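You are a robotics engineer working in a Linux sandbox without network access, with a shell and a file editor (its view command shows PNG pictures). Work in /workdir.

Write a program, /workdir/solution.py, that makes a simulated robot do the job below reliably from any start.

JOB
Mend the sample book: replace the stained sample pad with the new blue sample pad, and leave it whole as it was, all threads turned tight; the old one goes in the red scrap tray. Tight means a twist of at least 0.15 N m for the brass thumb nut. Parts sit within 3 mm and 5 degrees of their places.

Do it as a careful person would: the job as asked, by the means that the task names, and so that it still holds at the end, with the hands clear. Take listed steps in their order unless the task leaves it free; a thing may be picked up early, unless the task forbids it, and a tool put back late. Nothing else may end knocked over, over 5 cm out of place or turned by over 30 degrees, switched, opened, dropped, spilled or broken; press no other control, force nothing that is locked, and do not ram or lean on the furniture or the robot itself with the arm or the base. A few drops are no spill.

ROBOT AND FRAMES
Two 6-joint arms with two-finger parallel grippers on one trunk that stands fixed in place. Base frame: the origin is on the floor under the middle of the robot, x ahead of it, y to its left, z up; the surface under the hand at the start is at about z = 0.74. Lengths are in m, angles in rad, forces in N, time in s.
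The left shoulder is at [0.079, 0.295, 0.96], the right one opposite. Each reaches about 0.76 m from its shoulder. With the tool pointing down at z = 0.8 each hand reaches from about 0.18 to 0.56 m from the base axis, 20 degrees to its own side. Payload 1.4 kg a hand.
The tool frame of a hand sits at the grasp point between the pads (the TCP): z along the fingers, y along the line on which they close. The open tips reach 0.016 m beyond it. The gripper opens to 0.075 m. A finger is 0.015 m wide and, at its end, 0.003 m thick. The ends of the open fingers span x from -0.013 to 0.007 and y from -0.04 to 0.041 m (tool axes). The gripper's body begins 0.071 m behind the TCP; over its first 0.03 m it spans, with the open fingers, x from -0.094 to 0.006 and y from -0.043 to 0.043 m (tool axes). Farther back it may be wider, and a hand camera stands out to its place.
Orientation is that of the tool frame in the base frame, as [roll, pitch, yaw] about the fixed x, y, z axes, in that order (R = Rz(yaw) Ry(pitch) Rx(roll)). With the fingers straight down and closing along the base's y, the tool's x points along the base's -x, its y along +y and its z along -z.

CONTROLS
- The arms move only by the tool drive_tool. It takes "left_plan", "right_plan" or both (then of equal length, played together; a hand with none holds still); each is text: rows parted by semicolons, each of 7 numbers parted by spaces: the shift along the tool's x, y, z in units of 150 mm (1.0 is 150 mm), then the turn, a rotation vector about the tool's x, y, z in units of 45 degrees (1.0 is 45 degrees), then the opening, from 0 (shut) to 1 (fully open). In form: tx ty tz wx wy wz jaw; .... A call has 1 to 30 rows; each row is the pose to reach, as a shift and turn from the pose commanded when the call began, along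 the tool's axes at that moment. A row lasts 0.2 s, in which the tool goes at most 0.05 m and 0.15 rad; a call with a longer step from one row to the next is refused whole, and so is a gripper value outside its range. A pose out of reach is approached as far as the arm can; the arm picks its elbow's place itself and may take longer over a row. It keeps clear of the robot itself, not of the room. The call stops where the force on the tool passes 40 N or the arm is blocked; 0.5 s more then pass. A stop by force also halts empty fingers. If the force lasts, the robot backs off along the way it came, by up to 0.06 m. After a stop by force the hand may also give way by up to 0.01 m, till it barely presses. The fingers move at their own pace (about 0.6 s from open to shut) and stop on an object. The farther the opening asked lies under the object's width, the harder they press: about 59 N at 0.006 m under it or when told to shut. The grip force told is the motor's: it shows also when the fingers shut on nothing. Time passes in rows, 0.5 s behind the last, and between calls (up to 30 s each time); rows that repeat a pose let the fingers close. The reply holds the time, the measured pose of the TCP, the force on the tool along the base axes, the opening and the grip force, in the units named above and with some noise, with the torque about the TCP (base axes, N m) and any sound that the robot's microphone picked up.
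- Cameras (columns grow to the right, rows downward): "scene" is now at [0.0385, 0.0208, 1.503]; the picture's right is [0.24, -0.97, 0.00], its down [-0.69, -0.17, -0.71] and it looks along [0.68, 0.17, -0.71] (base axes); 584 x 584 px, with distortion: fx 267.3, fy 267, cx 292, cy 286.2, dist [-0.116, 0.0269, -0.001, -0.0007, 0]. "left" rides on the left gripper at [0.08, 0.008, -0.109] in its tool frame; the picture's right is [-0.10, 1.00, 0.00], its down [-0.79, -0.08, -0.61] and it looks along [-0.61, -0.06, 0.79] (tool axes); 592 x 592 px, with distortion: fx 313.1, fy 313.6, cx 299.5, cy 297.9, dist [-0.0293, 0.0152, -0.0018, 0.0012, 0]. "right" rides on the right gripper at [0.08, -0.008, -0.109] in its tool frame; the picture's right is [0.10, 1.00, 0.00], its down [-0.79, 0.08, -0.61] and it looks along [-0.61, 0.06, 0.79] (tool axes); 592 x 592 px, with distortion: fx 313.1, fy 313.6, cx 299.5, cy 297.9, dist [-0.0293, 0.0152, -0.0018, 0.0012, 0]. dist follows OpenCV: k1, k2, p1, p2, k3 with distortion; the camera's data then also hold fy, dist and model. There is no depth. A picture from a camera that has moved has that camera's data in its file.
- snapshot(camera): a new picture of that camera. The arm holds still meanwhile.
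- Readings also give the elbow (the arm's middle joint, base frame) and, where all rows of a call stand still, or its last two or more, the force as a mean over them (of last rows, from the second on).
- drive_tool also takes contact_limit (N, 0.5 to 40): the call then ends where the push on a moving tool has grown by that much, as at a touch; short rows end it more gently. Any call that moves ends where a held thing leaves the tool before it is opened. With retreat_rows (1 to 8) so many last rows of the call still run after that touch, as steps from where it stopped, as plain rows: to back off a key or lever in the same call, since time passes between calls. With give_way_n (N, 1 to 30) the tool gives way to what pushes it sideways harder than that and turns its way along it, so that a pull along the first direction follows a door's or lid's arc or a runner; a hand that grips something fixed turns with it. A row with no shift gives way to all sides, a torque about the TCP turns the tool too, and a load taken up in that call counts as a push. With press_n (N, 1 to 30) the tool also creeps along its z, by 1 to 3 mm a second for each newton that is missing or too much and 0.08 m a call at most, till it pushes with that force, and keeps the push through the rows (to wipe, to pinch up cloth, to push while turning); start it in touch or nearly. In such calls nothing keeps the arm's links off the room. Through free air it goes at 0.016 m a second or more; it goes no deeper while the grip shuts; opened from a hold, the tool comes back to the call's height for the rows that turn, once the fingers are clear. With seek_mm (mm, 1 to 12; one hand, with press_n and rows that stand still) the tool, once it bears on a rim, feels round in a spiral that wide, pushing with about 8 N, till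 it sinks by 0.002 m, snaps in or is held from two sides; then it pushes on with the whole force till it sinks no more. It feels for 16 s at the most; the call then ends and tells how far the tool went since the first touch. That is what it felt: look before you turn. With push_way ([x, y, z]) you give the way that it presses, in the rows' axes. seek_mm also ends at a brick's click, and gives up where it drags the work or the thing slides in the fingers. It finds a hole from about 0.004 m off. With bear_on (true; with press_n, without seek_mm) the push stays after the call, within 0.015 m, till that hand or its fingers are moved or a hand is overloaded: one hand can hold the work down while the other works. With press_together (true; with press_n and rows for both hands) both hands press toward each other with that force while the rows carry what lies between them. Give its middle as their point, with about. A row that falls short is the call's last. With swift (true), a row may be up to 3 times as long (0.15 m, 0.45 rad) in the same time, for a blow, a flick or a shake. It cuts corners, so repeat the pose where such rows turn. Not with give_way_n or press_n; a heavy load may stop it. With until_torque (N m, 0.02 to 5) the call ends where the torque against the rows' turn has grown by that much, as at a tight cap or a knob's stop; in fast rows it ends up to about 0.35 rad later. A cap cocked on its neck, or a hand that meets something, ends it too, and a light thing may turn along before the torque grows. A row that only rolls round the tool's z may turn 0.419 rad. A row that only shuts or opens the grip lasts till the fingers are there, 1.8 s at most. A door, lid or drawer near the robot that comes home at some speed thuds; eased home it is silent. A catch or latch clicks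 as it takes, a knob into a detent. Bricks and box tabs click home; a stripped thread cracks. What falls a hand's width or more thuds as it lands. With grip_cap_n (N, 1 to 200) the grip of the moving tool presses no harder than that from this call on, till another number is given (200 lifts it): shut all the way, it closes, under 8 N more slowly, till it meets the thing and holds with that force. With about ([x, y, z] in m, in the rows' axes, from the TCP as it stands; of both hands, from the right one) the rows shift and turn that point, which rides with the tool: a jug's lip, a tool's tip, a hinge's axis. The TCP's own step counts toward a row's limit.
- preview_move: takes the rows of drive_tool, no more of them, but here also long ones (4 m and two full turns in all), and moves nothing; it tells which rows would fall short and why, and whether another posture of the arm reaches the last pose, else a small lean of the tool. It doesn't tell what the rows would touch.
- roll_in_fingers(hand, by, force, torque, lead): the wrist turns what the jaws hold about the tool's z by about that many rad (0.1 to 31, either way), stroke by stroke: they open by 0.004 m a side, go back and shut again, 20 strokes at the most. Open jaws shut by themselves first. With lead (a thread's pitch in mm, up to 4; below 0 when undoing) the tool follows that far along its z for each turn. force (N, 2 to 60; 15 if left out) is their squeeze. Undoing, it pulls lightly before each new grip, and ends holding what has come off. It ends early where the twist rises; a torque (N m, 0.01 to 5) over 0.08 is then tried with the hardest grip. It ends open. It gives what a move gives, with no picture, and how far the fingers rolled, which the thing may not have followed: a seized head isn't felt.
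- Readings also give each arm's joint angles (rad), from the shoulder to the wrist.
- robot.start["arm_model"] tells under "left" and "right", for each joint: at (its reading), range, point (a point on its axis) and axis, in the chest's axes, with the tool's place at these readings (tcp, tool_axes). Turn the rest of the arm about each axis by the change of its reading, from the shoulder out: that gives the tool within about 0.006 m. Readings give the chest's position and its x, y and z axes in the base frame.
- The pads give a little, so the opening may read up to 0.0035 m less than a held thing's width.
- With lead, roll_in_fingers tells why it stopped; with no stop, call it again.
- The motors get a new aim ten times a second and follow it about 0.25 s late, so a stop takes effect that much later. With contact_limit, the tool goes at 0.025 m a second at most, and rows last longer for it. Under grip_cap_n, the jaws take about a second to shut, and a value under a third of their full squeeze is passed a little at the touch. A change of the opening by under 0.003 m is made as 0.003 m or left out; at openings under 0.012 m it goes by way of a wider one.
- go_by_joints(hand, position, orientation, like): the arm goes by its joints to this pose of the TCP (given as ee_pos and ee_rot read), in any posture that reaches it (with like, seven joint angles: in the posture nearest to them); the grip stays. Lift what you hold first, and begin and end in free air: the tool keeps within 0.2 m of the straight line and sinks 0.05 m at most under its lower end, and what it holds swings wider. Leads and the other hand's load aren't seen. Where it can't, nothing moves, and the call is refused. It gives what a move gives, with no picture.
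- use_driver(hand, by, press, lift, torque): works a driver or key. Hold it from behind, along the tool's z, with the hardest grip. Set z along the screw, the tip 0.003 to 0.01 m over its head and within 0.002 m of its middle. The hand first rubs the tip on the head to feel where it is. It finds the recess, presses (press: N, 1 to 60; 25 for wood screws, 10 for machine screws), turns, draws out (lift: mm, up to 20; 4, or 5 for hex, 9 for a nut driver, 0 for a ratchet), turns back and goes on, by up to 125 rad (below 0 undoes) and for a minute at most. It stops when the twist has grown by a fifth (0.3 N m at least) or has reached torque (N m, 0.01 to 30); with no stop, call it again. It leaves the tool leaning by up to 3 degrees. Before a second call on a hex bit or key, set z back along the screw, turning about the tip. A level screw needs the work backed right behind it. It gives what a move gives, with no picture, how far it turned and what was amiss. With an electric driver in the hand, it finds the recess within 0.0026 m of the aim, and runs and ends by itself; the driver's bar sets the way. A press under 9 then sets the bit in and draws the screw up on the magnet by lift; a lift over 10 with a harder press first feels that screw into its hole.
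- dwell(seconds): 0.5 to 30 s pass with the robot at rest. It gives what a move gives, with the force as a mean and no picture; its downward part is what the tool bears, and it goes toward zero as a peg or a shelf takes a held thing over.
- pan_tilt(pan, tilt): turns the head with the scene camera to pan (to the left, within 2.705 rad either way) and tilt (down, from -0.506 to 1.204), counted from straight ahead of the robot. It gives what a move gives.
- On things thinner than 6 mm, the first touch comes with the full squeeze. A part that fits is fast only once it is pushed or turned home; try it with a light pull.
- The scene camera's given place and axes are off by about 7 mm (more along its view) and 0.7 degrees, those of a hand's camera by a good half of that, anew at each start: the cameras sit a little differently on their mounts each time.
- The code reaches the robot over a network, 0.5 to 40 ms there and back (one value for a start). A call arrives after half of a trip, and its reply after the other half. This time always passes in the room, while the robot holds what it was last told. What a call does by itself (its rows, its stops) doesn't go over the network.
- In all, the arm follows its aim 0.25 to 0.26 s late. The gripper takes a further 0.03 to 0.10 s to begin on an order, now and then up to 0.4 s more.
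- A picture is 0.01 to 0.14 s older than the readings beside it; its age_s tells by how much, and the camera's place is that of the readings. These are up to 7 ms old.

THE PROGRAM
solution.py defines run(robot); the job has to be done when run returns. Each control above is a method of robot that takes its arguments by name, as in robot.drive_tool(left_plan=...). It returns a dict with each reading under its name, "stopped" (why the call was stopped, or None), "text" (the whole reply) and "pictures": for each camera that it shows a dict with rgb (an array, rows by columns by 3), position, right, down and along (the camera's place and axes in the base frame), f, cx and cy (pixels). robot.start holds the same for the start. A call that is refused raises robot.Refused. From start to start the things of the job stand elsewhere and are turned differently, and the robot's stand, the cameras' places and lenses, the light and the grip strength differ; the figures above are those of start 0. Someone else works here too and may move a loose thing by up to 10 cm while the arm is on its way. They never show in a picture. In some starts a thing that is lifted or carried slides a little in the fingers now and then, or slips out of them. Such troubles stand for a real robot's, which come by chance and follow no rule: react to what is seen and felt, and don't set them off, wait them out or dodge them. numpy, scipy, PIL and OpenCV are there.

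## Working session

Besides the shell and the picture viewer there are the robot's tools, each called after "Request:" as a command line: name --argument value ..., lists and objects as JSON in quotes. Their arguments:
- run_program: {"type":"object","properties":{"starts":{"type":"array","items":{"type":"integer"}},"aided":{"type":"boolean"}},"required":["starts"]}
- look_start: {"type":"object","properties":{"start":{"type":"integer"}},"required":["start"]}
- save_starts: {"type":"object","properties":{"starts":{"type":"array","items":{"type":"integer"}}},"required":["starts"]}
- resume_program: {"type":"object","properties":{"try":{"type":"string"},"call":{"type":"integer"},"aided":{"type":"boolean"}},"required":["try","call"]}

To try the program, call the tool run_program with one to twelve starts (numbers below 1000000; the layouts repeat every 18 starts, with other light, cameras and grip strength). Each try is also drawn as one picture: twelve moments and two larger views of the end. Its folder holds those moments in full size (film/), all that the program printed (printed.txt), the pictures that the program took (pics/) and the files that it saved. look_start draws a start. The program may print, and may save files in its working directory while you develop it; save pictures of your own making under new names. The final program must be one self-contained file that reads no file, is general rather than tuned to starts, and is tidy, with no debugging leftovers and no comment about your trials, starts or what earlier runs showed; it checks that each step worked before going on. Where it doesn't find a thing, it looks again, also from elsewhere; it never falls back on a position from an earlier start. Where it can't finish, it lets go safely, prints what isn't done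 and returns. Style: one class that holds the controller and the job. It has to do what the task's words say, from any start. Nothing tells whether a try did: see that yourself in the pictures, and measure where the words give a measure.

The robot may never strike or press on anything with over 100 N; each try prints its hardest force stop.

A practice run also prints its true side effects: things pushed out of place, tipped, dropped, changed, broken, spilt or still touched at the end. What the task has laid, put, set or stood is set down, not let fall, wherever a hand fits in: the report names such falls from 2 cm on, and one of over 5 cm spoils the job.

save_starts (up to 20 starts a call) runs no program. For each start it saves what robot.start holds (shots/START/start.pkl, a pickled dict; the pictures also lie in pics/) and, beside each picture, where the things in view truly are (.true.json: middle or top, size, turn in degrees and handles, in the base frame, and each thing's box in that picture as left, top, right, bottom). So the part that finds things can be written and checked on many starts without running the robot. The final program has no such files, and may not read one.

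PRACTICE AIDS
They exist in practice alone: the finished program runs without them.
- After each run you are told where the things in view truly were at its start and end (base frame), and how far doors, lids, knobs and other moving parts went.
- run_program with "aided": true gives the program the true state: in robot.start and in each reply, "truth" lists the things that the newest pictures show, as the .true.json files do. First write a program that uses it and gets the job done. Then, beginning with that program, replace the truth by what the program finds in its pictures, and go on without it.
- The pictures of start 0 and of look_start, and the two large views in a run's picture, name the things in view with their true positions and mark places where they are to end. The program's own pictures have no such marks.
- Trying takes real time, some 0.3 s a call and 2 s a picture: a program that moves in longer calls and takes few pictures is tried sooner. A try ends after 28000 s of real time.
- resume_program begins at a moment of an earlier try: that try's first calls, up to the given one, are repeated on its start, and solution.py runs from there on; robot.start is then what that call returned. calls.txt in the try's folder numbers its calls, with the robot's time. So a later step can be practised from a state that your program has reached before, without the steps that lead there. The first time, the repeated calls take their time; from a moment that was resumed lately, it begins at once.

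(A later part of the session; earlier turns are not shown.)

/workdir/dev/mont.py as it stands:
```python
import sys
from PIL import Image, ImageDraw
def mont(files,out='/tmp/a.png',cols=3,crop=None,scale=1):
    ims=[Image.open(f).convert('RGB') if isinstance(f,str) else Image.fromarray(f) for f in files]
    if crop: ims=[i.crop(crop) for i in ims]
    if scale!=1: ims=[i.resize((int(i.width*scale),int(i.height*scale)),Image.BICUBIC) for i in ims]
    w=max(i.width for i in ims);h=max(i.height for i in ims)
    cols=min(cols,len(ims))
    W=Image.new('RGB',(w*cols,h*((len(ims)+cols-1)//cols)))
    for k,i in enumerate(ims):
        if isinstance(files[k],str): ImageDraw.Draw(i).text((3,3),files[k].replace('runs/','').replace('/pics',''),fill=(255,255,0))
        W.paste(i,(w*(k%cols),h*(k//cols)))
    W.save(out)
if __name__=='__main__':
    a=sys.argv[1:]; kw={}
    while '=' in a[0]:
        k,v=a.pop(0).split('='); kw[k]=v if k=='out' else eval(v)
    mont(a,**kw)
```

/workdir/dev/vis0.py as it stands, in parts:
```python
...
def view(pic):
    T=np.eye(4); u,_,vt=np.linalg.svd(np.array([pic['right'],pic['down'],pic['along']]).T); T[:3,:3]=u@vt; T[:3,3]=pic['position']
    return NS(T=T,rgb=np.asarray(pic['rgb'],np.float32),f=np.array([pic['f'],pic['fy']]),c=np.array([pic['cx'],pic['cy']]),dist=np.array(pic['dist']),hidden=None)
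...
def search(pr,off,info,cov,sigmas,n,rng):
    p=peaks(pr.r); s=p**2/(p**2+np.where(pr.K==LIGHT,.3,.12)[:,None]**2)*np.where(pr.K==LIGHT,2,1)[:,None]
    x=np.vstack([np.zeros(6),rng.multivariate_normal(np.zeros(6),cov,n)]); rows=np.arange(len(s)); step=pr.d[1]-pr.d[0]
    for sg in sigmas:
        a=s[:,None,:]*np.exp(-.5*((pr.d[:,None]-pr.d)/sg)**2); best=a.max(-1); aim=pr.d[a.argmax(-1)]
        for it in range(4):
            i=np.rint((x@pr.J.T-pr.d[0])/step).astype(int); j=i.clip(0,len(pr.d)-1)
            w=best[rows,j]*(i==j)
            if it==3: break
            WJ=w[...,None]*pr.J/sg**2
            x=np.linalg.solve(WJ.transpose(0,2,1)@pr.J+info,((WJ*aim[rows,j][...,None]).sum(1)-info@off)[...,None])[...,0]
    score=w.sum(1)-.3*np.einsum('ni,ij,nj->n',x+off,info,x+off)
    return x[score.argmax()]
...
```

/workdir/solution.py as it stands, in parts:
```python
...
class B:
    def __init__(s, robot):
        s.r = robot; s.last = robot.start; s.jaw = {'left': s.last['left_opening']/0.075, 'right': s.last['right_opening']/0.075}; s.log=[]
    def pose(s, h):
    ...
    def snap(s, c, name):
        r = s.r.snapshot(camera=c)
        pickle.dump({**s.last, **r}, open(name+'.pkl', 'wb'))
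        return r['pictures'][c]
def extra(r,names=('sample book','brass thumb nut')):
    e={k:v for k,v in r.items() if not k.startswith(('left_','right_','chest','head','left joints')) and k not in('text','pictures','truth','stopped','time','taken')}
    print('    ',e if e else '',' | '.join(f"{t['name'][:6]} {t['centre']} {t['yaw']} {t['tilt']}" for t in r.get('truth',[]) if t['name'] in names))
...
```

```bash
cd /workdir; cat > dev/p1_geom.py <<'EOF'
"""Mend the sample book: swap its stained pad for the new blue one.

The left arm does the work. The scene camera tells roughly where things lie; the
hand camera, calibrated against the fingers and the book, places them exactly by
fitting their edges. The arm is soft, so it presses by aiming beyond what it touches.

Poses are 4 x 4 matrices. The frame of a thing sits in the middle of its underside,
with x along its length and, for the parts of the book, +y toward the posts.
"""
from types import SimpleNamespace as Record

import cv2
import numpy as np
from numpy.linalg import inv, norm
from scipy.optimize import least_squares
from scipy.spatial.transform import Rotation

TABLE = 0.74
OPEN = 0.075                        # the widest opening of the jaws
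TIP = 0.016                         # how far the fingertips reach beyond the TCP
COVER = (0.075, 0.029, 0.008)       # half length, half width, thickness
PAD = (0.074, 0.028, 0.012)
PAD_SEAT = 0.032                    # heights in the book
COVER_SEAT = 0.044
NUT_SEAT = 0.052
POST_TOP = 0.060
POSTS = np.array([[-0.05, 0.015, 0.0], [0.05, 0.015, 0.0]])
NUT_RADIUS, NUT_HEIGHT = 0.0122, 0.014
# A finger's outline as its camera sees it (tool axes, y counted from the pad).
FINGER = np.array([[-40.2, 1.3, -21.9], [-18.9, -0.1, 1.8], [-6.7, 0, 16], [3.9, 0, 16],
                   [4.1, 2.7, 16], [4.5, 7.3, -11.4], [4.7, 14.3, -28.75]]) / 1000
PLAIN, LIGHT, DARK, BRASS = range(4)    # kinds of edge, by what lies on their inner side
PIECE = 8                               # points in one piece of an edge


# ---------------------------------------------------------------- poses

def frame(place=(0, 0, 0), turn=(0, 0, 0)):
    pose = np.eye(4)
    pose[:3, :3] = cv2.Rodrigues(np.array(turn, float))[0]
    pose[:3, 3] = place
    return pose


def upright(place, yaw):
    return frame(place, (0, 0, yaw))


def shifted(pose, by):
    return frame(by) @ pose


def raised(pose, by):
    return shifted(pose, (0, 0, by))


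def at_height(pose, z):
    return raised(pose, z - pose[2, 3])


def apply(pose, points):
    return np.asarray(points, float) @ pose[:3, :3].T + pose[:3, 3]


def twist(pose):
    return np.r_[pose[:3, 3], Rotation.from_matrix(pose[:3, :3]).as_rotvec()]


def yaw_of(pose):
    return np.arctan2(pose[1, 0], pose[0, 0])


def tilt_of(pose):
    return np.arccos(np.clip(pose[2, 2], -1, 1))


def wrap(angle):
    return (angle + np.pi) % (2 * np.pi) - np.pi


def hand_pose(place, heading, pitch=0.0):
    """Fingers down, the camera looking toward heading; pitch swings them that way."""
    return upright(place, heading) @ frame(turn=(0, np.pi - pitch, 0))


def heading_of(hand):
    return np.arctan2(-hand[0, 1], hand[1, 1])


# ---------------------------------------------------------------- the arm's geometry

def arm_geometry(start):
    """Axes, lengths and limits of the left arm, in the base frame."""
    model, used = start["arm_model"]["left"], [0, 1, 3, 4, 5, 6]
    chest = np.array(start["chest position"])
    points, axes = np.array(model["point"])[used] + chest, np.array(model["axis"])[used]
    tool = frame(model["tcp"] + chest, Rotation.from_matrix(np.array(model["tool_axes"]).T).as_rotvec())
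    wrist = points[5] + axes[5] * ((points[4] - points[5]) @ axes[5])
    arm = Record(points=points, axes=axes, at=np.array(model["at"])[used], tool=tool,
                 limits=np.array(model["range"])[used], wrist=apply(inv(tool), wrist),
                 base=np.r_[points[0, :2], points[1, 2]], out=norm((points[1] - points[0])[:2]),
                 upper=norm(points[2] - points[1]), fore=norm(points[3] - points[2]),
                 link=norm(wrist - points[3]), zero=np.zeros(6))
    arm.zero = arm.at - joints_for(arm, tool)[0]
    return arm


def tool_for(arm, joints):
    pose = np.eye(4)
    for point, axis, angle in zip(arm.points, arm.axes, joints - arm.at):
        pose = pose @ frame(point, axis * angle) @ frame(-point)
    return pose @ arm.tool


def joints_for(arm, tool):
    """The joint angles for a tool pose, and the reach that is left over."""
    wrist = apply(tool, arm.wrist) - arm.base
    bearing = np.arctan2(wrist[1], wrist[0])
    axes = upright((0, 0, 0), -bearing)[:3, :3] @ tool[:3, :3]
    slope = np.pi - np.arctan2(axes[0, 2], -axes[2, 2])
    out = norm(wrist[:2]) - arm.out - arm.link * np.sin(slope)
    up = wrist[2] - arm.link * np.cos(slope)
    span = np.hypot(out, up)
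    elbow = np.arccos(np.clip((span ** 2 - arm.upper ** 2 - arm.fore ** 2) / (2 * arm.upper * arm.fore), -1, 1))
    shoulder = np.arctan2(out, up) - np.arctan2(arm.fore * np.sin(elbow), arm.upper + arm.fore * np.cos(elbow))
    joints = [-bearing, shoulder, elbow, slope - shoulder - elbow,
              np.arcsin(np.clip(axes[1, 2], -1, 1)), np.arctan2(-axes[1, 0], axes[1, 1])]
    return joints + arm.zero, arm.upper + arm.fore - span


EOF
cat > dev/p2_vis.py <<'EOF'
# ---------------------------------------------------------------- cameras

def view_of(picture):
    axes = np.array([picture["right"], picture["down"], picture["along"]]).T
    return Record(pose=frame(picture["position"], Rotation.from_matrix(axes).as_rotvec()),
                  rgb=np.asarray(picture["rgb"], np.float32), hidden=None,
                  focus=np.array([picture["f"], picture.get("fy", picture["f"])]),
                  centre=np.array([picture["cx"], picture["cy"]]),
                  dist=np.array(picture.get("dist", np.zeros(5)), float))


def project(view, points, pose=np.eye(4)):
    """The pixels of points that are given in the frame pose."""
    seen = apply(inv(view.pose) @ pose, points)
    x, y = np.moveaxis(seen[..., :2] / np.maximum(seen[..., 2:], 1e-3), -1, 0)
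    k1, k2, p1, p2, k3 = view.dist
    r = np.minimum(x * x + y * y, 4)
    gain = 1 + r * (k1 + r * (k2 + r * k3))
    return np.stack([x * gain + 2 * p1 * x * y + p2 * (r + 2 * x * x),
                     y * gain + 2 * p2 * x * y + p1 * (r + 2 * y * y)], -1) * view.focus + view.centre


def sample(image, pixels):
    grid = pixels.reshape(-1, pixels.shape[-2], 2).astype(np.float32)
    values = cv2.remap(image, grid, None, cv2.INTER_LINEAR, borderMode=cv2.BORDER_REPLICATE)
    return values.reshape(pixels.shape[:-1] + image.shape[2:])


def in_sight(view, pixels):
    rows, columns = view.rgb.shape[:2]
    inside = (pixels > 3).all(-1) & (pixels < [columns - 4, rows - 4]).all(-1)
    return inside if view.hidden is None else inside & (sample(view.hidden, pixels) == 0)


def box_corners(low, high):
    return np.array([[x, y, z] for x in (low[0], high[0]) for y in (low[1], high[1]) for z in (low[2], high[2])])


def hull_mask(view, pose, solids):
    """The pixels that convex solids hide, with a small margin."""
    mask = np.zeros(view.rgb.shape[:2], np.uint8)
    for corners in solids:
        cv2.fillConvexPoly(mask, cv2.convexHull(project(view, corners, pose).astype(np.int32)), 255)
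    return cv2.dilate(mask, np.ones((7, 7), np.uint8))


def gripper_solids(opening):
    finger = np.vstack([FINGER, [[0.005, 0.023, -0.056], [0.005, 0, -0.056], [-0.09, 0, -0.056]]])
    half = opening / 2
    return [(finger + [0, half, 0]) * [1, side, 1] for side in (1, -1)] + [
        box_corners((-0.09, -half - 0.025, -0.15), (0.007, half + 0.025, -0.054))]


# ---------------------------------------------------------------- edge models

def line(a, b, outward, kind, step=0.012):
    a, b = np.array(a, float), np.array(b, float)
    count = max(1, int(norm(b - a) / step + 0.3)) * PIECE
    points = a + np.arange(1, count + 1)[:, None] / (count + 1) * (b - a)
    return [(piece, np.tile(np.array(outward, float), (PIECE, 1)), kind) for piece in points.reshape(-1, PIECE, 3)]


def rectangle(half_x, y0, y1, z, kind):
    pieces = []
    for side, y in ((-1, y0), (1, y1)):
        pieces += line((-half_x, y, z), (half_x, y, z), (0, side, 0), kind)
        pieces += line((side * half_x, y0, z), (side * half_x, y1, z), (side, 0, 0), kind, 0.008)
    return pieces


def arc(centre, radius, kind, count, middle=0.0, span=2 * np.pi):
    angles = middle + span * ((np.arange(count * PIECE) + 0.5) / (count * PIECE) - 0.5)
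    outward = np.stack([np.cos(angles), np.sin(angles), 0 * angles], -1).reshape(count, PIECE, 3)
    return [(centre + radius * piece, piece, kind) for piece in outward]


def facing_edges(eye, size, z):
    """The level edges at height z on those sides of a slab that face the eye."""
    (x, y, _), pieces = size, []
    for side in (1, -1):
        if side * eye[0] > x + 0.02:
            pieces += line((side * x, -y, z), (side * x, y, z), (side, 0, 0), PLAIN, 0.01)
        if side * eye[1] > y + 0.02:
            pieces += line((-x, side * y, z), (x, side * y, z), (0, side, 0), PLAIN, 0.015)
    return pieces


def corner_edges(eye, size, z0, z1):
    """The upright edges of a slab that belong to its outline."""
    x, y, _ = size
    return [piece for a in (1, -1) for b in (1, -1) if (a * eye[0] > x) != (b * eye[1] > y)
            for piece in line((a * x, b * y, z0), (a * x, b * y, z1), (a, b, 0), PLAIN)]


def nut_edges(eye, foot):
    toward = np.arctan2(eye[1] - foot[1], eye[0] - foot[0])
    pieces = arc(foot + [0, 0, NUT_HEIGHT], NUT_RADIUS - 0.0007, BRASS, 8, toward + np.pi, 2.8)
    pieces += arc(foot + [0, 0, NUT_HEIGHT], NUT_RADIUS - 0.0012, BRASS, 8, toward, 3.2)
    pieces += arc(foot + [0, 0, 0.0005], NUT_RADIUS, BRASS, 6, toward, 2.8)
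    for side in (1, -1):
        out = side * np.array([-np.sin(toward), np.cos(toward), 0])
        edge = foot + NUT_RADIUS * out
        pieces += line(edge, edge + [0, 0, NUT_HEIGHT], out, BRASS, 0.007)
    return pieces


def cover_edges(z):
    return (rectangle(COVER[0], -COVER[1], COVER[1], z, PLAIN)
            + rectangle(0.0503, -0.0233, -0.001, z + 0.0004, LIGHT))


def model_of(pieces, knobs=()):
    points, outward, kinds = (np.array(column) for column in zip(*pieces))
    return Record(points=points, outward=outward, kinds=kinds, knobs=knobs)


def finger_model(opening):
    pieces = []
    for side in (1, -1):
        corners = (FINGER + [0, opening / 2, 0]) * [1, side, 1]
        for i, count in enumerate((4, 4, 2, 1, 4, 5)):
            outward = (0, -side, 0) if i < 3 else (1, 0, 1) if i == 3 else (0, side, 0)
            edge = line(corners[i], corners[i + 1], outward, DARK, norm(corners[i + 1] - corners[i]) / count)
            pieces += edge * (2 if i == 3 else 1)
    return lambda eye: model_of(pieces)


def book_model(top, nuts=()):
    """The book stacked up to the height top, with nuts on the posts that are named."""
    def model(eye):
        pieces = cover_edges(top) if top == NUT_SEAT else rectangle(PAD[0], -PAD[1], PAD[1], top, PLAIN)
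        pieces += facing_edges(eye, COVER, 0.0012) + facing_edges(eye, PAD, 0.0207)
        pieces += corner_edges(eye, PAD, COVER[2], min(top, COVER_SEAT))
        feet = [POSTS[post] + [0, 0, top] for post in nuts]
        for foot in feet:
            pieces += nut_edges(eye, foot)[:8:2]
        return model_of(pieces, feet)
    return model


def nut_model(eye):
    return model_of(nut_edges(eye, np.zeros(3)))


# ---------------------------------------------------------------- edge fitting

def behind_nut(points, eye, foot):
    rays = points - eye
    rays = np.where(np.abs(rays) < 1e-9, 1e-9, rays)
    a = (foot - [NUT_RADIUS, NUT_RADIUS, 0] - eye) / rays
    b = (foot + [NUT_RADIUS, NUT_RADIUS, NUT_HEIGHT] - eye) / rays
    enter, leave = np.minimum(a, b).max(-1), np.maximum(a, b).min(-1)
    return (enter < leave) & (enter < 1) & (leave > 0)


def edge_profiles(view, pose, shape, reach):
    """How strongly the colour steps, up to reach pixels beside each visible piece of edge."""
    eye = (inv(pose) @ view.pose)[:3, 3]
    model = shape(eye)
    pixels = project(view, model.points, pose)
    visible = in_sight(view, pixels)
    for foot in model.knobs:
        visible &= ~behind_nut(model.points, eye, foot) | (model.kinds == BRASS)[:, None]
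    keep = visible.all(1)
    if keep.sum() < 4:
        return None
    points, outward, kinds, pixels = model.points[keep], model.outward[keep], model.kinds[keep], pixels[keep]
    normals = np.gradient(pixels, axis=1)[..., ::-1] * [-1, 1]
    normals /= norm(normals, axis=-1, keepdims=True) + 1e-9
    away = project(view, points + 1e-4 * outward, pose) - pixels
    normals *= np.where((away * normals).sum(-1, keepdims=True) < 0, -1, 1)
    fine = 2 if reach < 10 else 1
    offsets = np.arange(-reach - 1, reach + 1.01, 1 / fine)
    colours = sample(view.rgb, pixels[:, :, None] + normals[:, :, None] * offsets[:, None]).mean(1)
    level = cv2.blur(colours, (4 * fine + 1, 1))[:, fine:-fine] if reach > 4 else colours.mean(1, keepdims=True)
    red, green, blue = np.moveaxis((colours[:, :-2 * fine] - colours[:, 2 * fine:]) / (level + 20), -1, 0)
    light = (red + green + blue) / 3
    step = np.sqrt(light ** 2 + 4 * (red - green) ** 2 + 2 * ((red + green) / 2 - blue) ** 2)
    slopes = [((project(view, points, pose @ frame(e[:3], e[3:])) - pixels) * normals).sum(-1).mean(1) / 1e-5
              for e in np.eye(6) * 1e-5]
    strength = np.choose(kinds[:, None], [step, light, -light, step]).clip(0)
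    peaks = np.zeros_like(strength)
    middle = strength[:, 1:-1]
    peaks[:, 1:-1] = middle * ((middle >= strength[:, :-2]) & (middle > strength[:, 2:]))
    return Record(offsets=offsets[fine:-fine], strength=strength, peaks=peaks, kinds=kinds,
                  slopes=np.stack(slopes, -1), pixels=pixels)


def best_shift(edges, moved, stiffness, scatter, blurs, count):
    """From many random poses, let the edges pull the model; return the shift that fits best."""
    label = (edges.kinds == LIGHT)[:, None]
    merit = edges.peaks ** 2 / (edges.peaks ** 2 + np.where(label, 0.3, 0.12) ** 2) * np.where(label, 2, 1)
    shifts = np.random.default_rng(0).standard_normal((count, 6)) @ np.linalg.cholesky(scatter).T
    shifts[0] = 0
    offsets, rows = edges.offsets, np.arange(len(merit))
    for blur in blurs:
        near = merit[:, None, :] * np.exp(-0.5 * ((offsets[:, None] - offsets) / blur) ** 2)
        pull, aim = near.max(-1), offsets[near.argmax(-1)]
        for last in (False, False, False, True):
            index = np.rint((shifts @ edges.slopes.T - offsets[0]) / (offsets[1] - offsets[0])).astype(int)
            inside = index.clip(0, len(offsets) - 1)
            weights = pull[rows, inside] * (index == inside)
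            if not last:
                pulls = weights[..., None] * edges.slopes / blur ** 2
                total = (pulls * aim[rows, inside][..., None]).sum(1) - stiffness @ moved
                shifts = np.linalg.solve(pulls.transpose(0, 2, 1) @ edges.slopes + stiffness, total[..., None])[..., 0]
    strain = np.einsum("ni,ij,nj->n", shifts + moved, stiffness, shifts + moved)
    return shifts[(weights.sum(1) - 0.3 * strain).argmax()]


def fit_edges(view, guess, shape, doubt):
    """The pose near guess at which shape matches the picture; doubt is guess's covariance.

    share is the part of the visible edges that match, count their number, and
    firmness the information that they give about the pose.
    """
    pose, stiffness = guess, inv(doubt)
    nothing = Record(pose=guess, share=0.0, count=0.0, firmness=np.zeros((6, 6)))
    edges = edge_profiles(view, pose, shape, 3)
    if edges is None:
        return nothing
    reach = int(np.clip(2.5 * np.sqrt(((edges.slopes @ doubt) * edges.slopes).sum(1).max()), 12, 60))
    narrow = inv(stiffness + np.diag(np.repeat([0.002, 0.03], 3) ** -2.0))
    for span, scatter, blurs, count in ((reach, doubt, (6, 3, 1.5), 400), (12, narrow, (3, 1.5, 1), 100),
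                                        (6, narrow / 4, (1.5, 0.8), 40)):
        edges = edge_profiles(view, pose, shape, span)
        if edges is None:
            return nothing
        shift = best_shift(edges, twist(inv(guess) @ pose), stiffness, scatter, blurs, count)
        pose = pose @ frame(shift[:3], shift[3:])
    for _ in range(4):
        edges = edge_profiles(view, pose, shape, 3)
        if edges is None:
            return nothing
        near = edges.peaks * np.exp(-0.5 * (edges.offsets / 1.5) ** 2)
        index = near.argmax(1).clip(1, len(edges.offsets) - 2)
        a, b, c = (edges.strength[np.arange(len(index)), index + k] for k in (-1, 0, 1))
        misses = edges.offsets[index] + 0.5 * (0.5 * (a - c) / np.minimum(a - 2 * b + c, -1e-9)).clip(-1, 1)
        merit = (near.max(1) > 0) * b ** 2 / (b ** 2 + 0.1 ** 2)
        shift, moved = np.zeros(6), twist(inv(guess) @ pose)
        for _ in range(4):
            weights = merit / (1 + ((misses - edges.slopes @ shift) / 0.7) ** 2) ** 2
            pulls = edges.slopes.T * weights / 0.4 ** 2
            shift = np.linalg.solve(pulls @ edges.slopes + stiffness, pulls @ misses - stiffness @ moved)
        pose = pose @ frame(shift[:3], shift[3:])
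    return Record(pose=pose, share=weights.mean(), count=weights.sum(), firmness=pulls @ edges.slopes)


def doubt_of(across, height, tilt, yaw, about=(0, 0, 0)):
    """The covariance of a pose that may be shifted, and turned about a point of its own."""
    lever = np.eye(6)
    lever[:3, 3:] = np.cross(np.eye(3), about)
    return lever @ np.diag(np.array([across, across, height, tilt, tilt, yaw]) ** 2) @ lever.T


EOF
cat > dev/p3_ctl.py <<'EOF'
class Mender:
    """The controller of the left arm, and the job."""

    def __init__(self, robot):
        self.robot = robot
        self.state = robot.start
        self.arm = arm_geometry(robot.start)
        self.joint_errors = np.zeros(6)     # true minus read joint angles
        self.sag = 0.0                      # true minus read height
        self.sent = self.reading()          # the pose commanded, as the robot counts it
        self.aim = self.reading()           # the same pose with the errors allowed for
        self.jaw = OPEN
        self.mount = inv(self.sent) @ view_of(robot.start["pictures"]["left"]).pose
        self.mount_doubt = np.diag(np.repeat([0.004, 0.006], 3) ** 2)

    # ------------------------------------------------------------ the hand's pose

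    def reading(self, hand="left"):
        turn = Rotation.from_euler("xyz", self.state[hand + "_ee_rot"]).as_rotvec()
        return frame(self.state[hand + "_ee_pos"], turn)

    def bent(self, pose, errors):
        """Where the tool gets from pose when errors are added to the joint angles."""
        joints = joints_for(self.arm, pose)[0]
        return tool_for(self.arm, joints + errors) @ inv(tool_for(self.arm, joints)) @ pose

    def hand(self):
        """The true pose of the hand, as far as it is known."""
        return raised(self.bent(self.reading(), self.joint_errors), self.sag)

    def bearing(self, place):
        return np.arctan2(place[1] - self.arm.base[1], place[0] - self.arm.base[0])

    def distance(self, place):
        return norm(place[:2] - self.arm.base[:2])

    def reachable(self, pose, margin=0.06):
        joints, spare = joints_for(self.arm, pose)
        joints = joints - self.joint_errors
        low, high = self.arm.limits.T
        return spare > margin / 10 and (joints > low + margin).all() and (joints < high - margin).all()

    # ------------------------------------------------------------ moving

    @staticmethod
    def plan(origin, poses, jaw):
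        units = np.repeat([0.15, np.pi / 4], 3)
        rows = [np.r_[twist(inv(origin) @ pose) / units, jaw / OPEN] for pose in poses]
        return "; ".join(" ".join(f"{value:.6f}" for value in row) for row in rows)

    def drive(self, path, **options):
        """Send the hand along a path of true poses; False if it was stopped on the way."""
        for first in range(0, len(path), 22):
            part = path[first:first + 22]
            poses = [self.bent(raised(pose, -self.sag), -self.joint_errors) for pose in part]
            self.state = self.robot.drive_tool(left_plan=self.plan(self.sent, poses, self.jaw), **options)
            if self.state["stopped"]:
                self.sent, self.aim = self.reading(), self.hand()
                return False
            self.sent, self.aim = poses[-1], part[-1]
        return True

    def path(self, start, goal, step, turn):
        """A straight line, on which the wrist turns the way that its joints allow."""
        a, b = joints_for(self.arm, start)[0], joints_for(self.arm, goal)[0]
        change = b - a
        swing = abs(change[5] - change[0]) + abs(change[1:4].sum()) + abs(change[4])
        swing += abs(change[0]) * max(norm(start[:2, 2]), norm(goal[:2, 2]))
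        count = int(np.ceil(max(norm((goal - start)[:3, 3]) / step, swing / turn, 1)))
        poses = []
        for share in np.arange(1, count) / count:
            pose = tool_for(self.arm, a + share * change)
            pose[:3, 3] = start[:3, 3] + share * (goal - start)[:3, 3]
            poses.append(pose)
        return poses + [goal]

    def move(self, *goals, step=0.025, turn=0.13):
        starts = (self.aim,) + goals
        return self.drive([pose for a, b in zip(starts, goals) for pose in self.path(a, b, step, turn)])

    def settle(self, goal, within=(0.0007, 0.0007, 0.001), tries=6):
        """Aim off until the hand, which friction holds back, has come to goal."""
        for _ in range(tries):
            hand = self.hand()
            miss = (goal - hand)[:3, 3]
            if (np.abs(miss) < within).all():
                break
            aim = goal.copy()
            lead = (self.aim - goal)[:3, 3] + miss * (0.7, 0.7, 0.9)
            aim[:3, 3] += lead.clip(-0.008, 0.008)
            self.move(aim)

    def go(self, goal, step=0.01):
        self.move(goal, step=step)
        self.settle(goal)

    def set_jaws(self, opening, force=200):
        self.jaw = opening
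        self.drive([self.aim], grip_cap_n=force)
        return self.state["left_opening"]

    def park_right_arm(self):
        start = self.reading("right")
        goal = hand_pose((self.arm.base[0] + 0.14, -self.arm.base[1] - 0.17, TABLE + 0.22), -0.6)
        whole = twist(inv(start) @ goal)
        count = int(max(norm(whole[:3]) / 0.035, norm(whole[3:]) / 0.12)) + 1
        poses = [start @ frame(whole[:3] * k / count, whole[3:] * k / count) for k in range(1, count + 1)]
        self.state = self.robot.drive_tool(right_plan=self.plan(start, poses, OPEN))

    # ------------------------------------------------------------ the hand camera

    def hand_view(self, picture=None):
        view = view_of(picture or self.robot.snapshot(camera="left")["pictures"]["left"])
        view.hand = self.hand()
        view.pose = view.hand @ self.mount
        view.hidden = hull_mask(view, view.hand, gripper_solids(self.state["left_opening"]))
        return view

    def calibrate_mount(self, views):
        """Find where the camera sits on the hand, from the outline of the open fingers."""
        stiffness, pull = inv(self.mount_doubt), np.zeros(6)
        for view in views:
            bare = Record(**{**vars(view), "pose": self.mount, "hidden": None})
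            fit = fit_edges(bare, np.eye(4), finger_model(self.state["left_opening"]), self.mount_doubt)
            if fit.share > 0.6:
                stiffness += fit.firmness / len(views)
                pull += (fit.firmness + inv(self.mount_doubt)) @ twist(fit.pose) / len(views)
        shift = np.linalg.solve(stiffness, pull)
        self.mount, self.mount_doubt = inv(frame(shift[:3], shift[3:])) @ self.mount, inv(stiffness)

    def calibrate_joints(self, book):
        """Look at the closed book from several sides and solve for the joints' errors."""
        sights, middle = [], book[:3, 3] + [0, 0, NUT_SEAT]
        for side, pitch, height in ((-1.4, 0, 0.06), (-0.7, 0.35, 0.09), (0, 0, 0.06), (0, 0.5, 0.05),
                                    (0.7, 0.35, 0.09), (1.4, 0, 0.06)):
            pose = hand_pose(middle + [0, 0, height], self.bearing(middle) + side, pitch)
            while not self.reachable(pose, 0.15):
                pose = shifted(pose, np.r_[(self.arm.base - middle)[:2] * 0.02, 0])
            self.move(pose, pose)
            view = self.hand_view()
            doubt = doubt_of(0.008, 0.005, 0.04, 0.06, (inv(book) @ view.hand)[:3, 3])
            fit = fit_edges(view, book, book_model(NUT_SEAT, (0, 1)), doubt)
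            if fit.share > 0.45 and fit.count > 25:
                held = inv(fit.pose) @ view.hand
                noise = 4 * inv(fit.firmness) + doubt_of(0.0008, 0.0005, 0.004, 0.003, held[:3, 3])
                sights.append((self.reading(), held, np.linalg.cholesky(inv(noise)).T))

        def misfit(values):
            place = upright((*(book[:2, 3] + values[7:9]), TABLE), yaw_of(book) + values[9])
            terms = [weight @ twist(inv(place) @ raised(self.bent(read, values[:6]), values[6]) @ inv(held))
                     for read, held, weight in sights]
            return np.concatenate(terms + [values / spread])

        spread = np.array([0.01, 0.015, 0.025, 0.05, 0.03, 0.08, 0.002, 0.01, 0.01, 0.05])
        solution = least_squares(misfit, np.zeros(10), x_scale=spread, diff_step=None, loss="soft_l1", f_scale=2)
        values = solution.x
        self.joint_errors, self.sag = values[:6], values[6]
        self.aim = raised(self.bent(self.sent, self.joint_errors), self.sag)
        print('calib', len(sights), np.degrees(values[:6]).round(2), values[6:].round(4), solution.cost)
        return upright((*(book[:2, 3] + values[7:9]), TABLE), yaw_of(book) + values[9])

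EOF
cat > dev/dbg.py <<'EOF'

# ======== development only
import sys, pickle
np.set_printoptions(precision=4, suppress=True, linewidth=200)
_fit = fit_edges; _n=[0]
def draw_fit(view,pose,shape,guess=None,S=2):
    im=cv2.resize(view.rgb,None,fx=S,fy=S,interpolation=cv2.INTER_CUBIC).clip(0,255).astype(np.uint8)
    for P,good,bad in ((guess,(255,255,0),(255,255,0)),(pose,(0,255,0),(255,0,255))):
        e=edge_profiles(view,P,shape,3) if P is not None else None
        if e is None: continue
        w=(e.peaks*(np.abs(e.offsets)<=.5)).max(1)
        for uv,k in zip(e.pixels,w):
            cv2.polylines(im,[((((uv[1:-1] if P is pose else uv[[3,3]])+.5)*S-.5)*16).astype(np.int32)],False,good if k>.08 else bad,1,cv2.LINE_AA,4)
    return im
def fit_edges(view,guess,shape,doubt):
    f=_fit(view,guess,shape,doubt); _n[0]+=1
    name=shape.__qualname__.split('_')[0]
    cv2.imwrite(f'fit{_n[0]:03d}.jpg',draw_fit(view,f.pose,shape,guess)[...,::-1])
    d=twist(inv(guess)@f.pose)
    pickle.dump(dict(view=Record(**{**vars(view),'rgb':view.rgb.astype(np.uint8)}),guess=guess,doubt=doubt,name=name,args=[c.cell_contents for c in shape.__closure__ or ()] if name!='finger' else None,pose=f.pose),open(f'fit{_n[0]:03d}.pkl','wb'))
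    print(f'    fit{_n[0]:03d} {name} share {f.share:.2f} n {f.count:.0f} at',(f.pose[:3,3]*1e3).round(1),f'{np.degrees(yaw_of(f.pose)):.1f} moved',(d[:3]*1e3).round(1),np.degrees(d[3:]).round(1))
    return f
def truth(m,names=('sample book','brass thumb nut')):
    return ' | '.join(f"{t['name'][:5]} {[round(c*1e3) for c in t['centre']]} {t['yaw']:.0f} {t['tilt']}" for t in m.state.get('truth',[]) if t['name'] in names)
def true_pose(m,name,k=0):
    t=[t for t in m.state['truth'] if t['name']==name][k]
    return upright(t['centre'][:2]+[t['foot_top_z'][0]],np.radians(t['yaw']))
def show(m,tag,names=('sample book','brass thumb nut')):
    h=m.hand(); l=m.state
    print(tag,f"t{l['time']:.0f}",(h[:3,3]*1e3).round(1),'e',((h-m.aim)[:3,3]*1e3).round(1),f'{np.degrees(wrap(heading_of(h)-heading_of(m.aim))):.1f}','Fz',l['left_contact_force'][2],'Tz',l['left_ft_torque'][2],'o',l['left_opening'],l['left_grip_force'],l['stopped'] or '',{k:v for k,v in l.items() if 'sound' in k or 'hear' in k} or '',truth(m,names))
EOF
cat > dev/exp.py <<'EOF'
def run(robot):
    sys.stdout=open('log.txt','w',buffering=1)
    m=Mender(robot); book=true_pose(m,'sample book')
    print(joints_for(m.arm,m.reading()),m.state['left_joint angles'])
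    m.calibrate_mount([m.hand_view(robot.start['pictures']['left'])])
    m.park_right_arm()
    book=m.calibrate_joints(book)
    print(joints_for(m.arm,m.reading()),m.state['left_joint angles'])
    post=1; nut=apply(book,POSTS[post]+[0,0,NUT_SEAT]); az=m.bearing(nut)
    m.jaw=.045; m.move(hand_pose(nut+[0,0,.04],az-1.5))
    for i in range(10):
        for k in range(3):
            v=m.hand_view()
            book=fit_edges(v,upright(book[:3,3],yaw_of(book)),book_model(NUT_SEAT,(0,1)),doubt_of(.004,.0015,.006,.04,(0,0,NUT_SEAT))).pose
            seat=apply(book,POSTS[post]+[0,0,NUT_SEAT])
            nut=fit_edges(v,frame((*seat[:2],nut[2])),nut_model,doubt_of(.0004,.003,.002,.001)).pose[:3,3]
            print('  nut rise',((nut-seat)*1e3).round(1),'in hand',(apply(inv(v.hand),nut)*1e3).round(1))
            g=hand_pose(nut+[0,0,TIP+.003],az-1.5)@frame((.002,0,0))
            if norm((g-v.hand)[:3,3])<.0015: break
            m.go(g)
        m.set_jaws(0,30); show(m,'shut')
        if i==0:
            for k in range(1,8):
                m.move(hand_pose(nut+[0,0,TIP+.003],az-1.5+.04*k)@frame((.002,0,0))); show(m,'small')
        m.move(*[hand_pose(nut+[0,0,TIP+.003+.002],az+a)@frame((.002,0,0)) for a in np.linspace(-1.5,1.5,25)[3 if i==0 else 1:]]); show(m,'turned')
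        g=m.aim; m.move(raised(g,.004)); show(m,'pull'); m.hand_view()
        if (m.hand()-g)[2,3]>.002 and nut[2]-seat[2]>.005: break
        m.move(raised(g,-.002))
        m.set_jaws(.045); show(m,'open')
        m.move(hand_pose(nut+[0,0,TIP+.003],az-1.5)@frame((.002,0,0)))
    m.move(raised(m.aim,.03)); m.hand_view(); show(m,'up')
EOF
cat dev/p1_geom.py dev/p2_vis.py dev/p3_ctl.py dev/dbg.py dev/exp.py > solution.py
```

```text
(no output)
```

Request:
run_program --starts '[10]' --aided true

```text
start 10: the program ran to its end; ended at 248 s after 208 calls; force stops 0; side effects: none; picture: runs/009_start10/film.png
truly, at the start (base frame, m): sample book middle [0.421, 0.186, 0.77], turned -100.0 degrees; red sample pad middle [0.421, 0.186, 0.754], turned -100.0 degrees; green sample pad middle [0.421, 0.186, 0.766], turned -100.0 degrees; blue sample pad middle [0.588, 0.508, 0.758], turned -109.0 degrees; front cover middle [0.421, 0.186, 0.788], turned -100.0 degrees; brass thumb nut middle [0.446, 0.232, 0.799], turned -100.0 degrees; brass thumb nut middle [0.428, 0.134, 0.799], turned -100.0 degrees; stained sample pad middle [0.421, 0.186, 0.778], turned -100.0 degrees; scrap tray top [0.481, -0.068, 0.744], turned -100.0 degrees; red scrap tray middle [0.481, -0.068, 0.755], turned -100.0 degrees; spare pad board middle [0.569, 0.51, 0.746], turned -92.0 degrees
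truly, at the end (base frame, m): sample book middle [0.404, 0.17, 0.77], turned -107.0 degrees; red sample pad middle [0.404, 0.17, 0.754], turned -107.0 degrees; green sample pad middle [0.404, 0.17, 0.766], turned -107.0 degrees; front cover middle [0.404, 0.17, 0.788], turned -107.0 degrees; brass thumb nut middle [0.434, 0.213, 0.799], turned -107.0 degrees; brass thumb nut middle [0.404, 0.118, 0.803], turned 171.0 degrees; stained sample pad middle [0.404, 0.17, 0.778], turned -107.0 degrees; scrap tray top [0.481, -0.068, 0.744], turned -100.0 degrees; red scrap tray middle [0.481, -0.068, 0.755], turned -100.0 degrees; sample book leaflet middle [0.779, 0.123, 0.873], turned -104.0 degrees
```

```bash
cd /workdir; df -h . | tail -1; head -14 runs/009_start10/log.txt | cut -c1-150; tail -n +15 runs/009_start10/log.txt | grep -v '  fit' | grep -v ^open | sed 's/ | brass[^|]*|/ |/' | cut -c1-190
```

```text
/dev/vda        252G  1.8G   80G   3% /
(array([0.2376, 0.1787, 1.7273, 1.2362, 1.565 , 0.2392]), np.float64(0.1361617630329608)) [0.237, 0.176, 0.0, 1.73, 1.236, 1.566, 0.239]
    fit001 finger share 0.94 n 40 at [-1.   1.3  2.2] 0.1 moved [-1.   1.3  2.2] [0.3 0.1 0.1]
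    fit002 book share 0.73 n 50 at [419.4 184.  737.9] -101.4 moved [ 2.3 -1.2 -2.1] [-1.6  0.1 -1.4]
    fit003 book share 0.74 n 59 at [422.3 184.8 737.9] -101.1 moved [ 1.   1.4 -2.1] [-1.  -0.1 -1.1]
    fit004 book share 0.87 n 70 at [420.9 186.2 738.5] -101.4 moved [-0.2 -0.1 -1.5] [-1.4 -0.1 -1.4]
    fit005 book share 0.85 n 75 at [423.  186.5 737.3] -101.2 moved [-0.8  1.9 -2.7] [-1.1  0.3 -1.2]
    fit006 book share 0.84 n 72 at [421.  188.5 737.7] -101.4 moved [-2.4 -0.4 -2.3] [-1.3  0.1 -1.4]
    fit007 book share 0.75 n 47 at [418.9 189.  737.2] -100.9 moved [-2.6 -2.5 -2.8] [-1.7 -0.3 -0.9]
calib 6 [ 0.01 -1.15  1.26 -1.32  0.33  0.97] [ 0.0002  0.0029  0.0002 -0.0043] 18.962037556936668
(array([0.1957, 0.5299, 1.6669, 0.9352, 1.5733, 1.2862]), np.float64(0.12580044881952474)) [0.197, 0.529, 0.0, 1.667, 0.935, 1.574, 1.286]
    fit008 book share 0.69 n 35 at [420.8 184.7 740.4] -100.6 moved [ 2.  -2.8  0.4] [-0.2 -0.3 -0.4]
    fit009 nut share 0.32 n 8 at [426.9 133.2 791.4] 0.0 moved [ 0.4  0.2 -0.6] [-0.  0.  0.]
  nut rise [ 0.4  0.2 -1.2] in hand [-3.2  0.1 38.1]
    fit010 book share 0.75 n 35 at [421.6 183.8 740.2] -100.4 moved [ 0.7  1.  -0.2] [-0.1 -0.5  0.2]
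  nut rise [ 0.7 -0.5  2.7] in hand [-3.2  1.2 15. ]
  nut rise [ 0.4  0.  -0.9] in hand [-1.  -0.4 21.8]
shut t35 [428.7 135.2 810.1] e [ 0.5 -0.4  1.3] 0.1 Fz 0.9 Tz 0.14 o 0.0235 31.7   sampl [421, 186, 770] -100 0 | brass [428, 134, 799] -100 0
small t36 [428.9 133.7 810.1] e [-0.1 -1.  -0.9] -0.7 Fz 1.4 Tz -0.14 o 0.0235 31.4   sampl [421, 186, 770] -100 0 | brass [428, 134, 799] -98 0
small t37 [429.5 134.8 810.9] e [ 0.6  0.  -0.1] -0.8 Fz -0.8 Tz -0.11 o 0.0235 31.5   sampl [421, 186, 770] -100 0 | brass [428, 134, 799] -96 0
small t37 [429.  134.8 810.4] e [ 0.2  0.1 -0.6] -0.7 Fz -0.6 Tz -0.08 o 0.0235 31.4   sampl [421, 186, 770] -100 0 | brass [428, 134, 799] -94 0
small t38 [428.7 134.2 810.8] e [-0.  -0.6 -0.2] -0.7 Fz -0.7 Tz -0.14 o 0.0235 31.5   sampl [421, 186, 770] -100 0 | brass [428, 134, 799] -92 0
small t39 [429.5 134.6 810.7] e [ 0.9 -0.2 -0.3] -0.5 Fz -0.7 Tz -0.06 o 0.0235 31.4   sampl [421, 186, 770] -100 0 | brass [428, 134, 799] -89 0
small t40 [429.  134.6 810.7] e [ 0.5 -0.2 -0.3] -0.7 Fz -1.1 Tz -0.08 o 0.0235 31.2   sampl [421, 186, 770] -100 0 | brass [427, 134, 799] -87 0
small t40 [429.  134.1 810.9] e [ 0.5 -0.8 -0.1] -0.5 Fz -1.1 Tz -0.1 o 0.0235 31.9   sampl [421, 186, 770] -100 0 | brass [427, 134, 799] -85 0
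turned t45 [427.6 134.3 810.9] e [ 0.2  3.3 -2.1] -0.5 Fz -0.2 Tz -0.08 o 0.0235 30.9   sampl [419, 185, 770] -100 0 | brass [426, 133, 799] 72 0
pull t46 [427.1 133.8 811. ] e [-0.3  2.8 -5.9] -0.5 Fz -2.2 Tz -0.05 o 0.0235 30.8   sampl [419, 185, 770] -100 0 | brass [426, 133, 799] 72 0
  nut rise [ 0.6 -0.7  2.3] in hand [-2.3 -1.9 15.4]
  nut rise [ 0.7 -0.5  2.9] in hand [-2.  -0.2 18.2]
shut t58 [426.8 134.3 815.9] e [ 0.   0.5 -1. ] 0.1 Fz 0.2 Tz -0.08 o 0.024 25.5   sampl [418, 185, 770] -100 0 | brass [425, 133, 799] 72 0
turned t64 [425.3 131.8 816.5] e [ 0.6  2.4 -0.2] -0.1 Fz -0.6 Tz -0.09 o 0.024 31.0   sampl [418, 184, 770] -101 0 | brass [424, 132, 800] -117 0
pull t65 [424.6 131.6 816.3] e [-0.1  2.2 -4.4] -0.3 Fz -2.3 Tz -0.04 o 0.0238 32.0   sampl [418, 184, 770] -101 0 | brass [424, 132, 800] -117 0
  nut rise [ 0.5 -0.7  2.3] in hand [-6.   0.7 16.5]
  nut rise [ 0.7 -0.3  3.5] in hand [-0.4 -0.  16.7]
  nut rise [ 0.9 -0.4  3.7] in hand [-0.6  0.4 19.4]
shut t81 [426.2 132.7 816.4] e [-1.  -0.8 -0.4] 0.2 Fz -0.5 Tz 0.04 o 0.0238 26.3   sampl [418, 184, 770] -101 0 | brass [425, 131, 800] -116 0
turned t87 [424.6 131.7 816.9] e [ 0.7  2.3 -0.9] -0.1 Fz 0.4 Tz -0.06 o 0.0235 31.2   sampl [417, 183, 770] -101 0 | brass [423, 131, 800] 54 0
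pull t88 [424.  131.8 816.9] e [ 0.1  2.4 -4.9] -0.1 Fz -2.0 Tz -0.07 o 0.0235 31.4   sampl [417, 183, 770] -101 0 | brass [423, 131, 800] 54 0
  nut rise [ 0.3 -0.  -0.2] in hand [-5.8  0.3 20.5]
  nut rise [ 0.2 -0.3 -0.3] in hand [-3.6  0.1 18.9]
  nut rise [ 0.5 -0.6  2.6] in hand [-2.1  0.8 16. ]
shut t103 [423.5 129.  815.3] e [-0.8 -0.4 -2.7] 0.0 Fz 0.1 Tz 0.1 o 0.0235 26.1   sampl [417, 183, 770] -101 0 | brass [423, 131, 800] 54 0
turned t108 [422.6 129.9 815.8] e [ 0.5  3.3 -0.4] -0.5 Fz 0.8 Tz -0.07 o 0.0235 26.0   sampl [416, 180, 770] -103 0 | brass [420, 128, 800] -135 0
pull t109 [422.3 130.6 815.9] e [ 0.2  4.  -4.3] -0.5 Fz -2.5 Tz -0.09 o 0.0235 25.8   sampl [415, 180, 770] -103 0 | brass [420, 128, 800] -135 0
  nut rise [ 0.2 -0.2  0.2] in hand [-6.5 -0.1 19.1]
  nut rise [ 0.4 -0.1  0.2] in hand [-1.9  0.5 18.3]
shut t124 [421.3 127.9 813.5] e [-2.  -0.8 -1.7] -0.2 Fz -0.8 Tz -0.08 o 0.0238 31.2   sampl [416, 180, 770] -103 0 | brass [420, 128, 800] -134 0
turned t130 [418.7 126.8 813.4] e [-0.8  1.2 -1.2] -0.4 Fz 0.3 Tz -0.13 o 0.0238 31.8   sampl [414, 179, 770] -103 0 | brass [418, 126, 801] 37 0
pull t131 [418.6 127.1 813.8] e [-0.9  1.5 -4.8] -0.3 Fz -1.8 Tz -0.04 o 0.0238 30.8   sampl [414, 179, 770] -103 0 | brass [418, 126, 801] 38 0
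  nut rise [ 0.1 -0.3  0.7] in hand [-6.4 -1.  16.8]
  nut rise [ 0.5 -0.7  2.3] in hand [-2.  -0.1 18. ]
shut t143 [418.3 125.4 815.2] e [ 0.   1.3 -2.3] -0.0 Fz -0.5 Tz 0.0 o 0.0238 30.4   sampl [414, 179, 770] -103 0 | brass [418, 127, 801] 38 0
turned t149 [417.1 126.6 815.3] e [ 0.5  3.7 -1.2] -0.3 Fz 0.3 Tz -0.12 o 0.0238 30.8   sampl [412, 177, 770] -104 0 | brass [415, 124, 801] -151 0
pull t150 [415.7 125.6 815.1] e [-0.9  2.7 -5.4] -0.4 Fz -1.8 Tz -0.09 o 0.0238 30.7   sampl [412, 177, 770] -104 0 | brass [415, 124, 801] -151 0
  nut rise [ 0.3 -0.   1. ] in hand [-6.3  0.3 17.8]
  nut rise [ 0.7 -0.7  2.4] in hand [-1.6  0.7 17.4]
  nut rise [ 0.4 -0.7  3. ] in hand [-1.7  0.1 18.3]
shut t165 [415.5 123.  817. ] e [-1.3  0.4 -1.1] 0.1 Fz -0.5 Tz -0.08 o 0.0235 26.2   sampl [412, 177, 770] -104 0 | brass [415, 124, 801] -151 0
turned t171 [414.  124.6 816.6] e [ 0.5  3.9 -0.5] -0.1 Fz -0.2 Tz -0.09 o 0.0235 31.5   sampl [410, 175, 770] -105 0 | brass [412, 122, 801] 18 0
pull t172 [413.5 123.8 817.2] e [-0.   3.1 -3.9] -0.4 Fz -1.3 Tz 0.0 o 0.0235 30.8   sampl [410, 175, 770] -105 0 | brass [412, 122, 801] 18 0
  nut rise [0.5 0.  1.8] in hand [-5.8  0.5 17.3]
  nut rise [ 0.2 -0.2  1.1] in hand [-1.8  0.6 18.9]
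shut t187 [413.1 121.9 813.4] e [ 0.2  1.6 -0. ] 0.0 Fz -0.2 Tz -0.01 o 0.0235 31.8   sampl [410, 175, 770] -105 0 | brass [412, 122, 801] 18 0
turned t193 [410.9 123.2 813.8] e [ 0.   3.8 -1. ] -0.1 Fz 0.4 Tz -0.1 o 0.0235 30.9   sampl [408, 173, 770] -106 0 | brass [409, 121, 802] -170 0
pull t193 [410.2 122.7 813.9] e [-0.7  3.4 -5. ] -0.4 Fz -1.9 Tz -0.05 o 0.0235 31.0   sampl [408, 174, 770] -106 0 | brass [409, 121, 802] -170 0
  nut rise [ 0.3 -0.2  1.9] in hand [-6.9 -0.7 16.2]
  nut rise [ 0.3 -0.2  1.7] in hand [-2.1 -1.1 20.2]
  nut rise [ 0.9 -0.8  3.3] in hand [-2.7  1.1 17. ]
shut t212 [410.2 120.  816.9] e [ 0.2  1.6 -0.1] 0.1 Fz 0.2 Tz 0.04 o 0.024 31.5   sampl [408, 173, 770] -106 0 | brass [409, 121, 802] -169 0
turned t218 [407.7 120.4 816.9] e [-0.2  3.1 -0.2] -0.7 Fz 0.3 Tz -0.03 o 0.024 31.0   sampl [405, 171, 770] -107 0 | brass [406, 119, 802] 1 0
pull t218 [407.2 120.5 817.1] e [-0.7  3.2 -3.9] -0.4 Fz -2.3 Tz -0.01 o 0.024 31.2   sampl [405, 171, 770] -107 0 | brass [406, 119, 802] 2 0
  nut rise [0.5 0.1 2.5] in hand [-6.1  0.2 16.7]
  nut rise [ 0.5 -0.1  2.5] in hand [-0.8  0.3 19.1]
shut t233 [406.4 118.3 813.5] e [-0.1  0.9 -0.2] 0.0 Fz 2.8 Tz 0.02 o 0.0238 25.7   sampl [405, 171, 770] -107 0 | brass [405, 119, 802] 1 0
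turned t238 [405.5 119.4 814.1] e [ 0.3  3.2 -2.2] -0.5 Fz -0.4 Tz -0.1 o 0.0235 30.5   sampl [404, 170, 770] -107 0 | brass [404, 118, 803] 170 0
pull t239 [405.9 120.3 814.3] e [ 0.7  4.  -6. ] -0.4 Fz -2.0 Tz -0.01 o 0.0235 30.4   sampl [404, 170, 770] -107 0 | brass [404, 118, 803] 171 0
up t248 [406.4 122.1 841.6] e [-0.4  2.2 -2.7] 0.1 Fz -2.9 Tz -0.01 o 0.0455 0.1   sampl [404, 170, 770] -107 0 | brass [404, 118, 803] 171 0
```

```bash
cd /workdir; cat > dev/fits.py <<'EOF'
"""crops round fits: fits.py dir half scale cols [raw] n n n"""
import sys,pickle,numpy as np,cv2
sys.path.insert(0,'dev')
from mont import mont
exec(open('dev/p1_geom.py').read()+open('dev/p2_vis.py').read())
d,half,scale,cols=sys.argv[1],int(sys.argv[2]),float(sys.argv[3]),int(sys.argv[4]); ims=[]; raw=False
for n in sys.argv[5:]:
    if n=='raw': raw=not raw; continue
    if not n.isdigit(): d=n; continue
    f=pickle.load(open(f'runs/{d}/fit{int(n):03d}.pkl','rb')); im=cv2.imread(f'runs/{d}/fit{int(n):03d}.jpg')[...,::-1]
    if raw: im=cv2.resize(f['view'].rgb,None,fx=2,fy=2,interpolation=cv2.INTER_CUBIC)
    u,v=(project(f['view'],np.array([0,0,.04 if f['name']=='book' else .007]),f['pose']).clip(half,im.shape[0]//2-half)*2).astype(int)
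    im=cv2.resize(im[v-2*half:v+2*half,u-2*half:u+2*half],None,fx=scale/2,fy=scale/2,interpolation=cv2.INTER_AREA if scale<2 else cv2.INTER_CUBIC)
    im=(255*(im/255)**.8).astype(np.uint8)
    cv2.putText(im,d[4:]+' '+n,(3,14),0,.5,(255,255,0)); ims.append(im)
mont(ims,cols=cols)
EOF
grep ' nut share' runs/009_start10/log.txt | awk '{printf "%s %s %s; ",$1,$4,$10}'; python3 dev/fits.py 009_start10 55 4 4 11 13 55 57 raw 11 13 55 57
```

```text
fit009 0.32 791.4]; fit011 0.41 795.2]; fit013 0.31 792.; fit015 0.43 795.3]; fit017 0.40 795.7]; fit019 0.37 794.9]; fit021 0.40 796.6]; fit023 0.40 796.8]; fit025 0.35 792.7]; fit027 0.35 792.6]; fit029 0.38 795.2]; fit031 0.35 793.1]; fit033 0.41 793.6]; fit035 0.37 794.2]; fit037 0.39 795.5]; fit039 0.34 793.8]; fit041 0.42 795.4]; fit043 0.44 796.1]; fit045 0.34 794.8]; fit047 0.36 793.8]; fit049 0.41 795.2]; fit051 0.28 794.4]; fit053 0.48 796.; fit055 0.32 795.6]; fit057 0.29 795.3]; 
```

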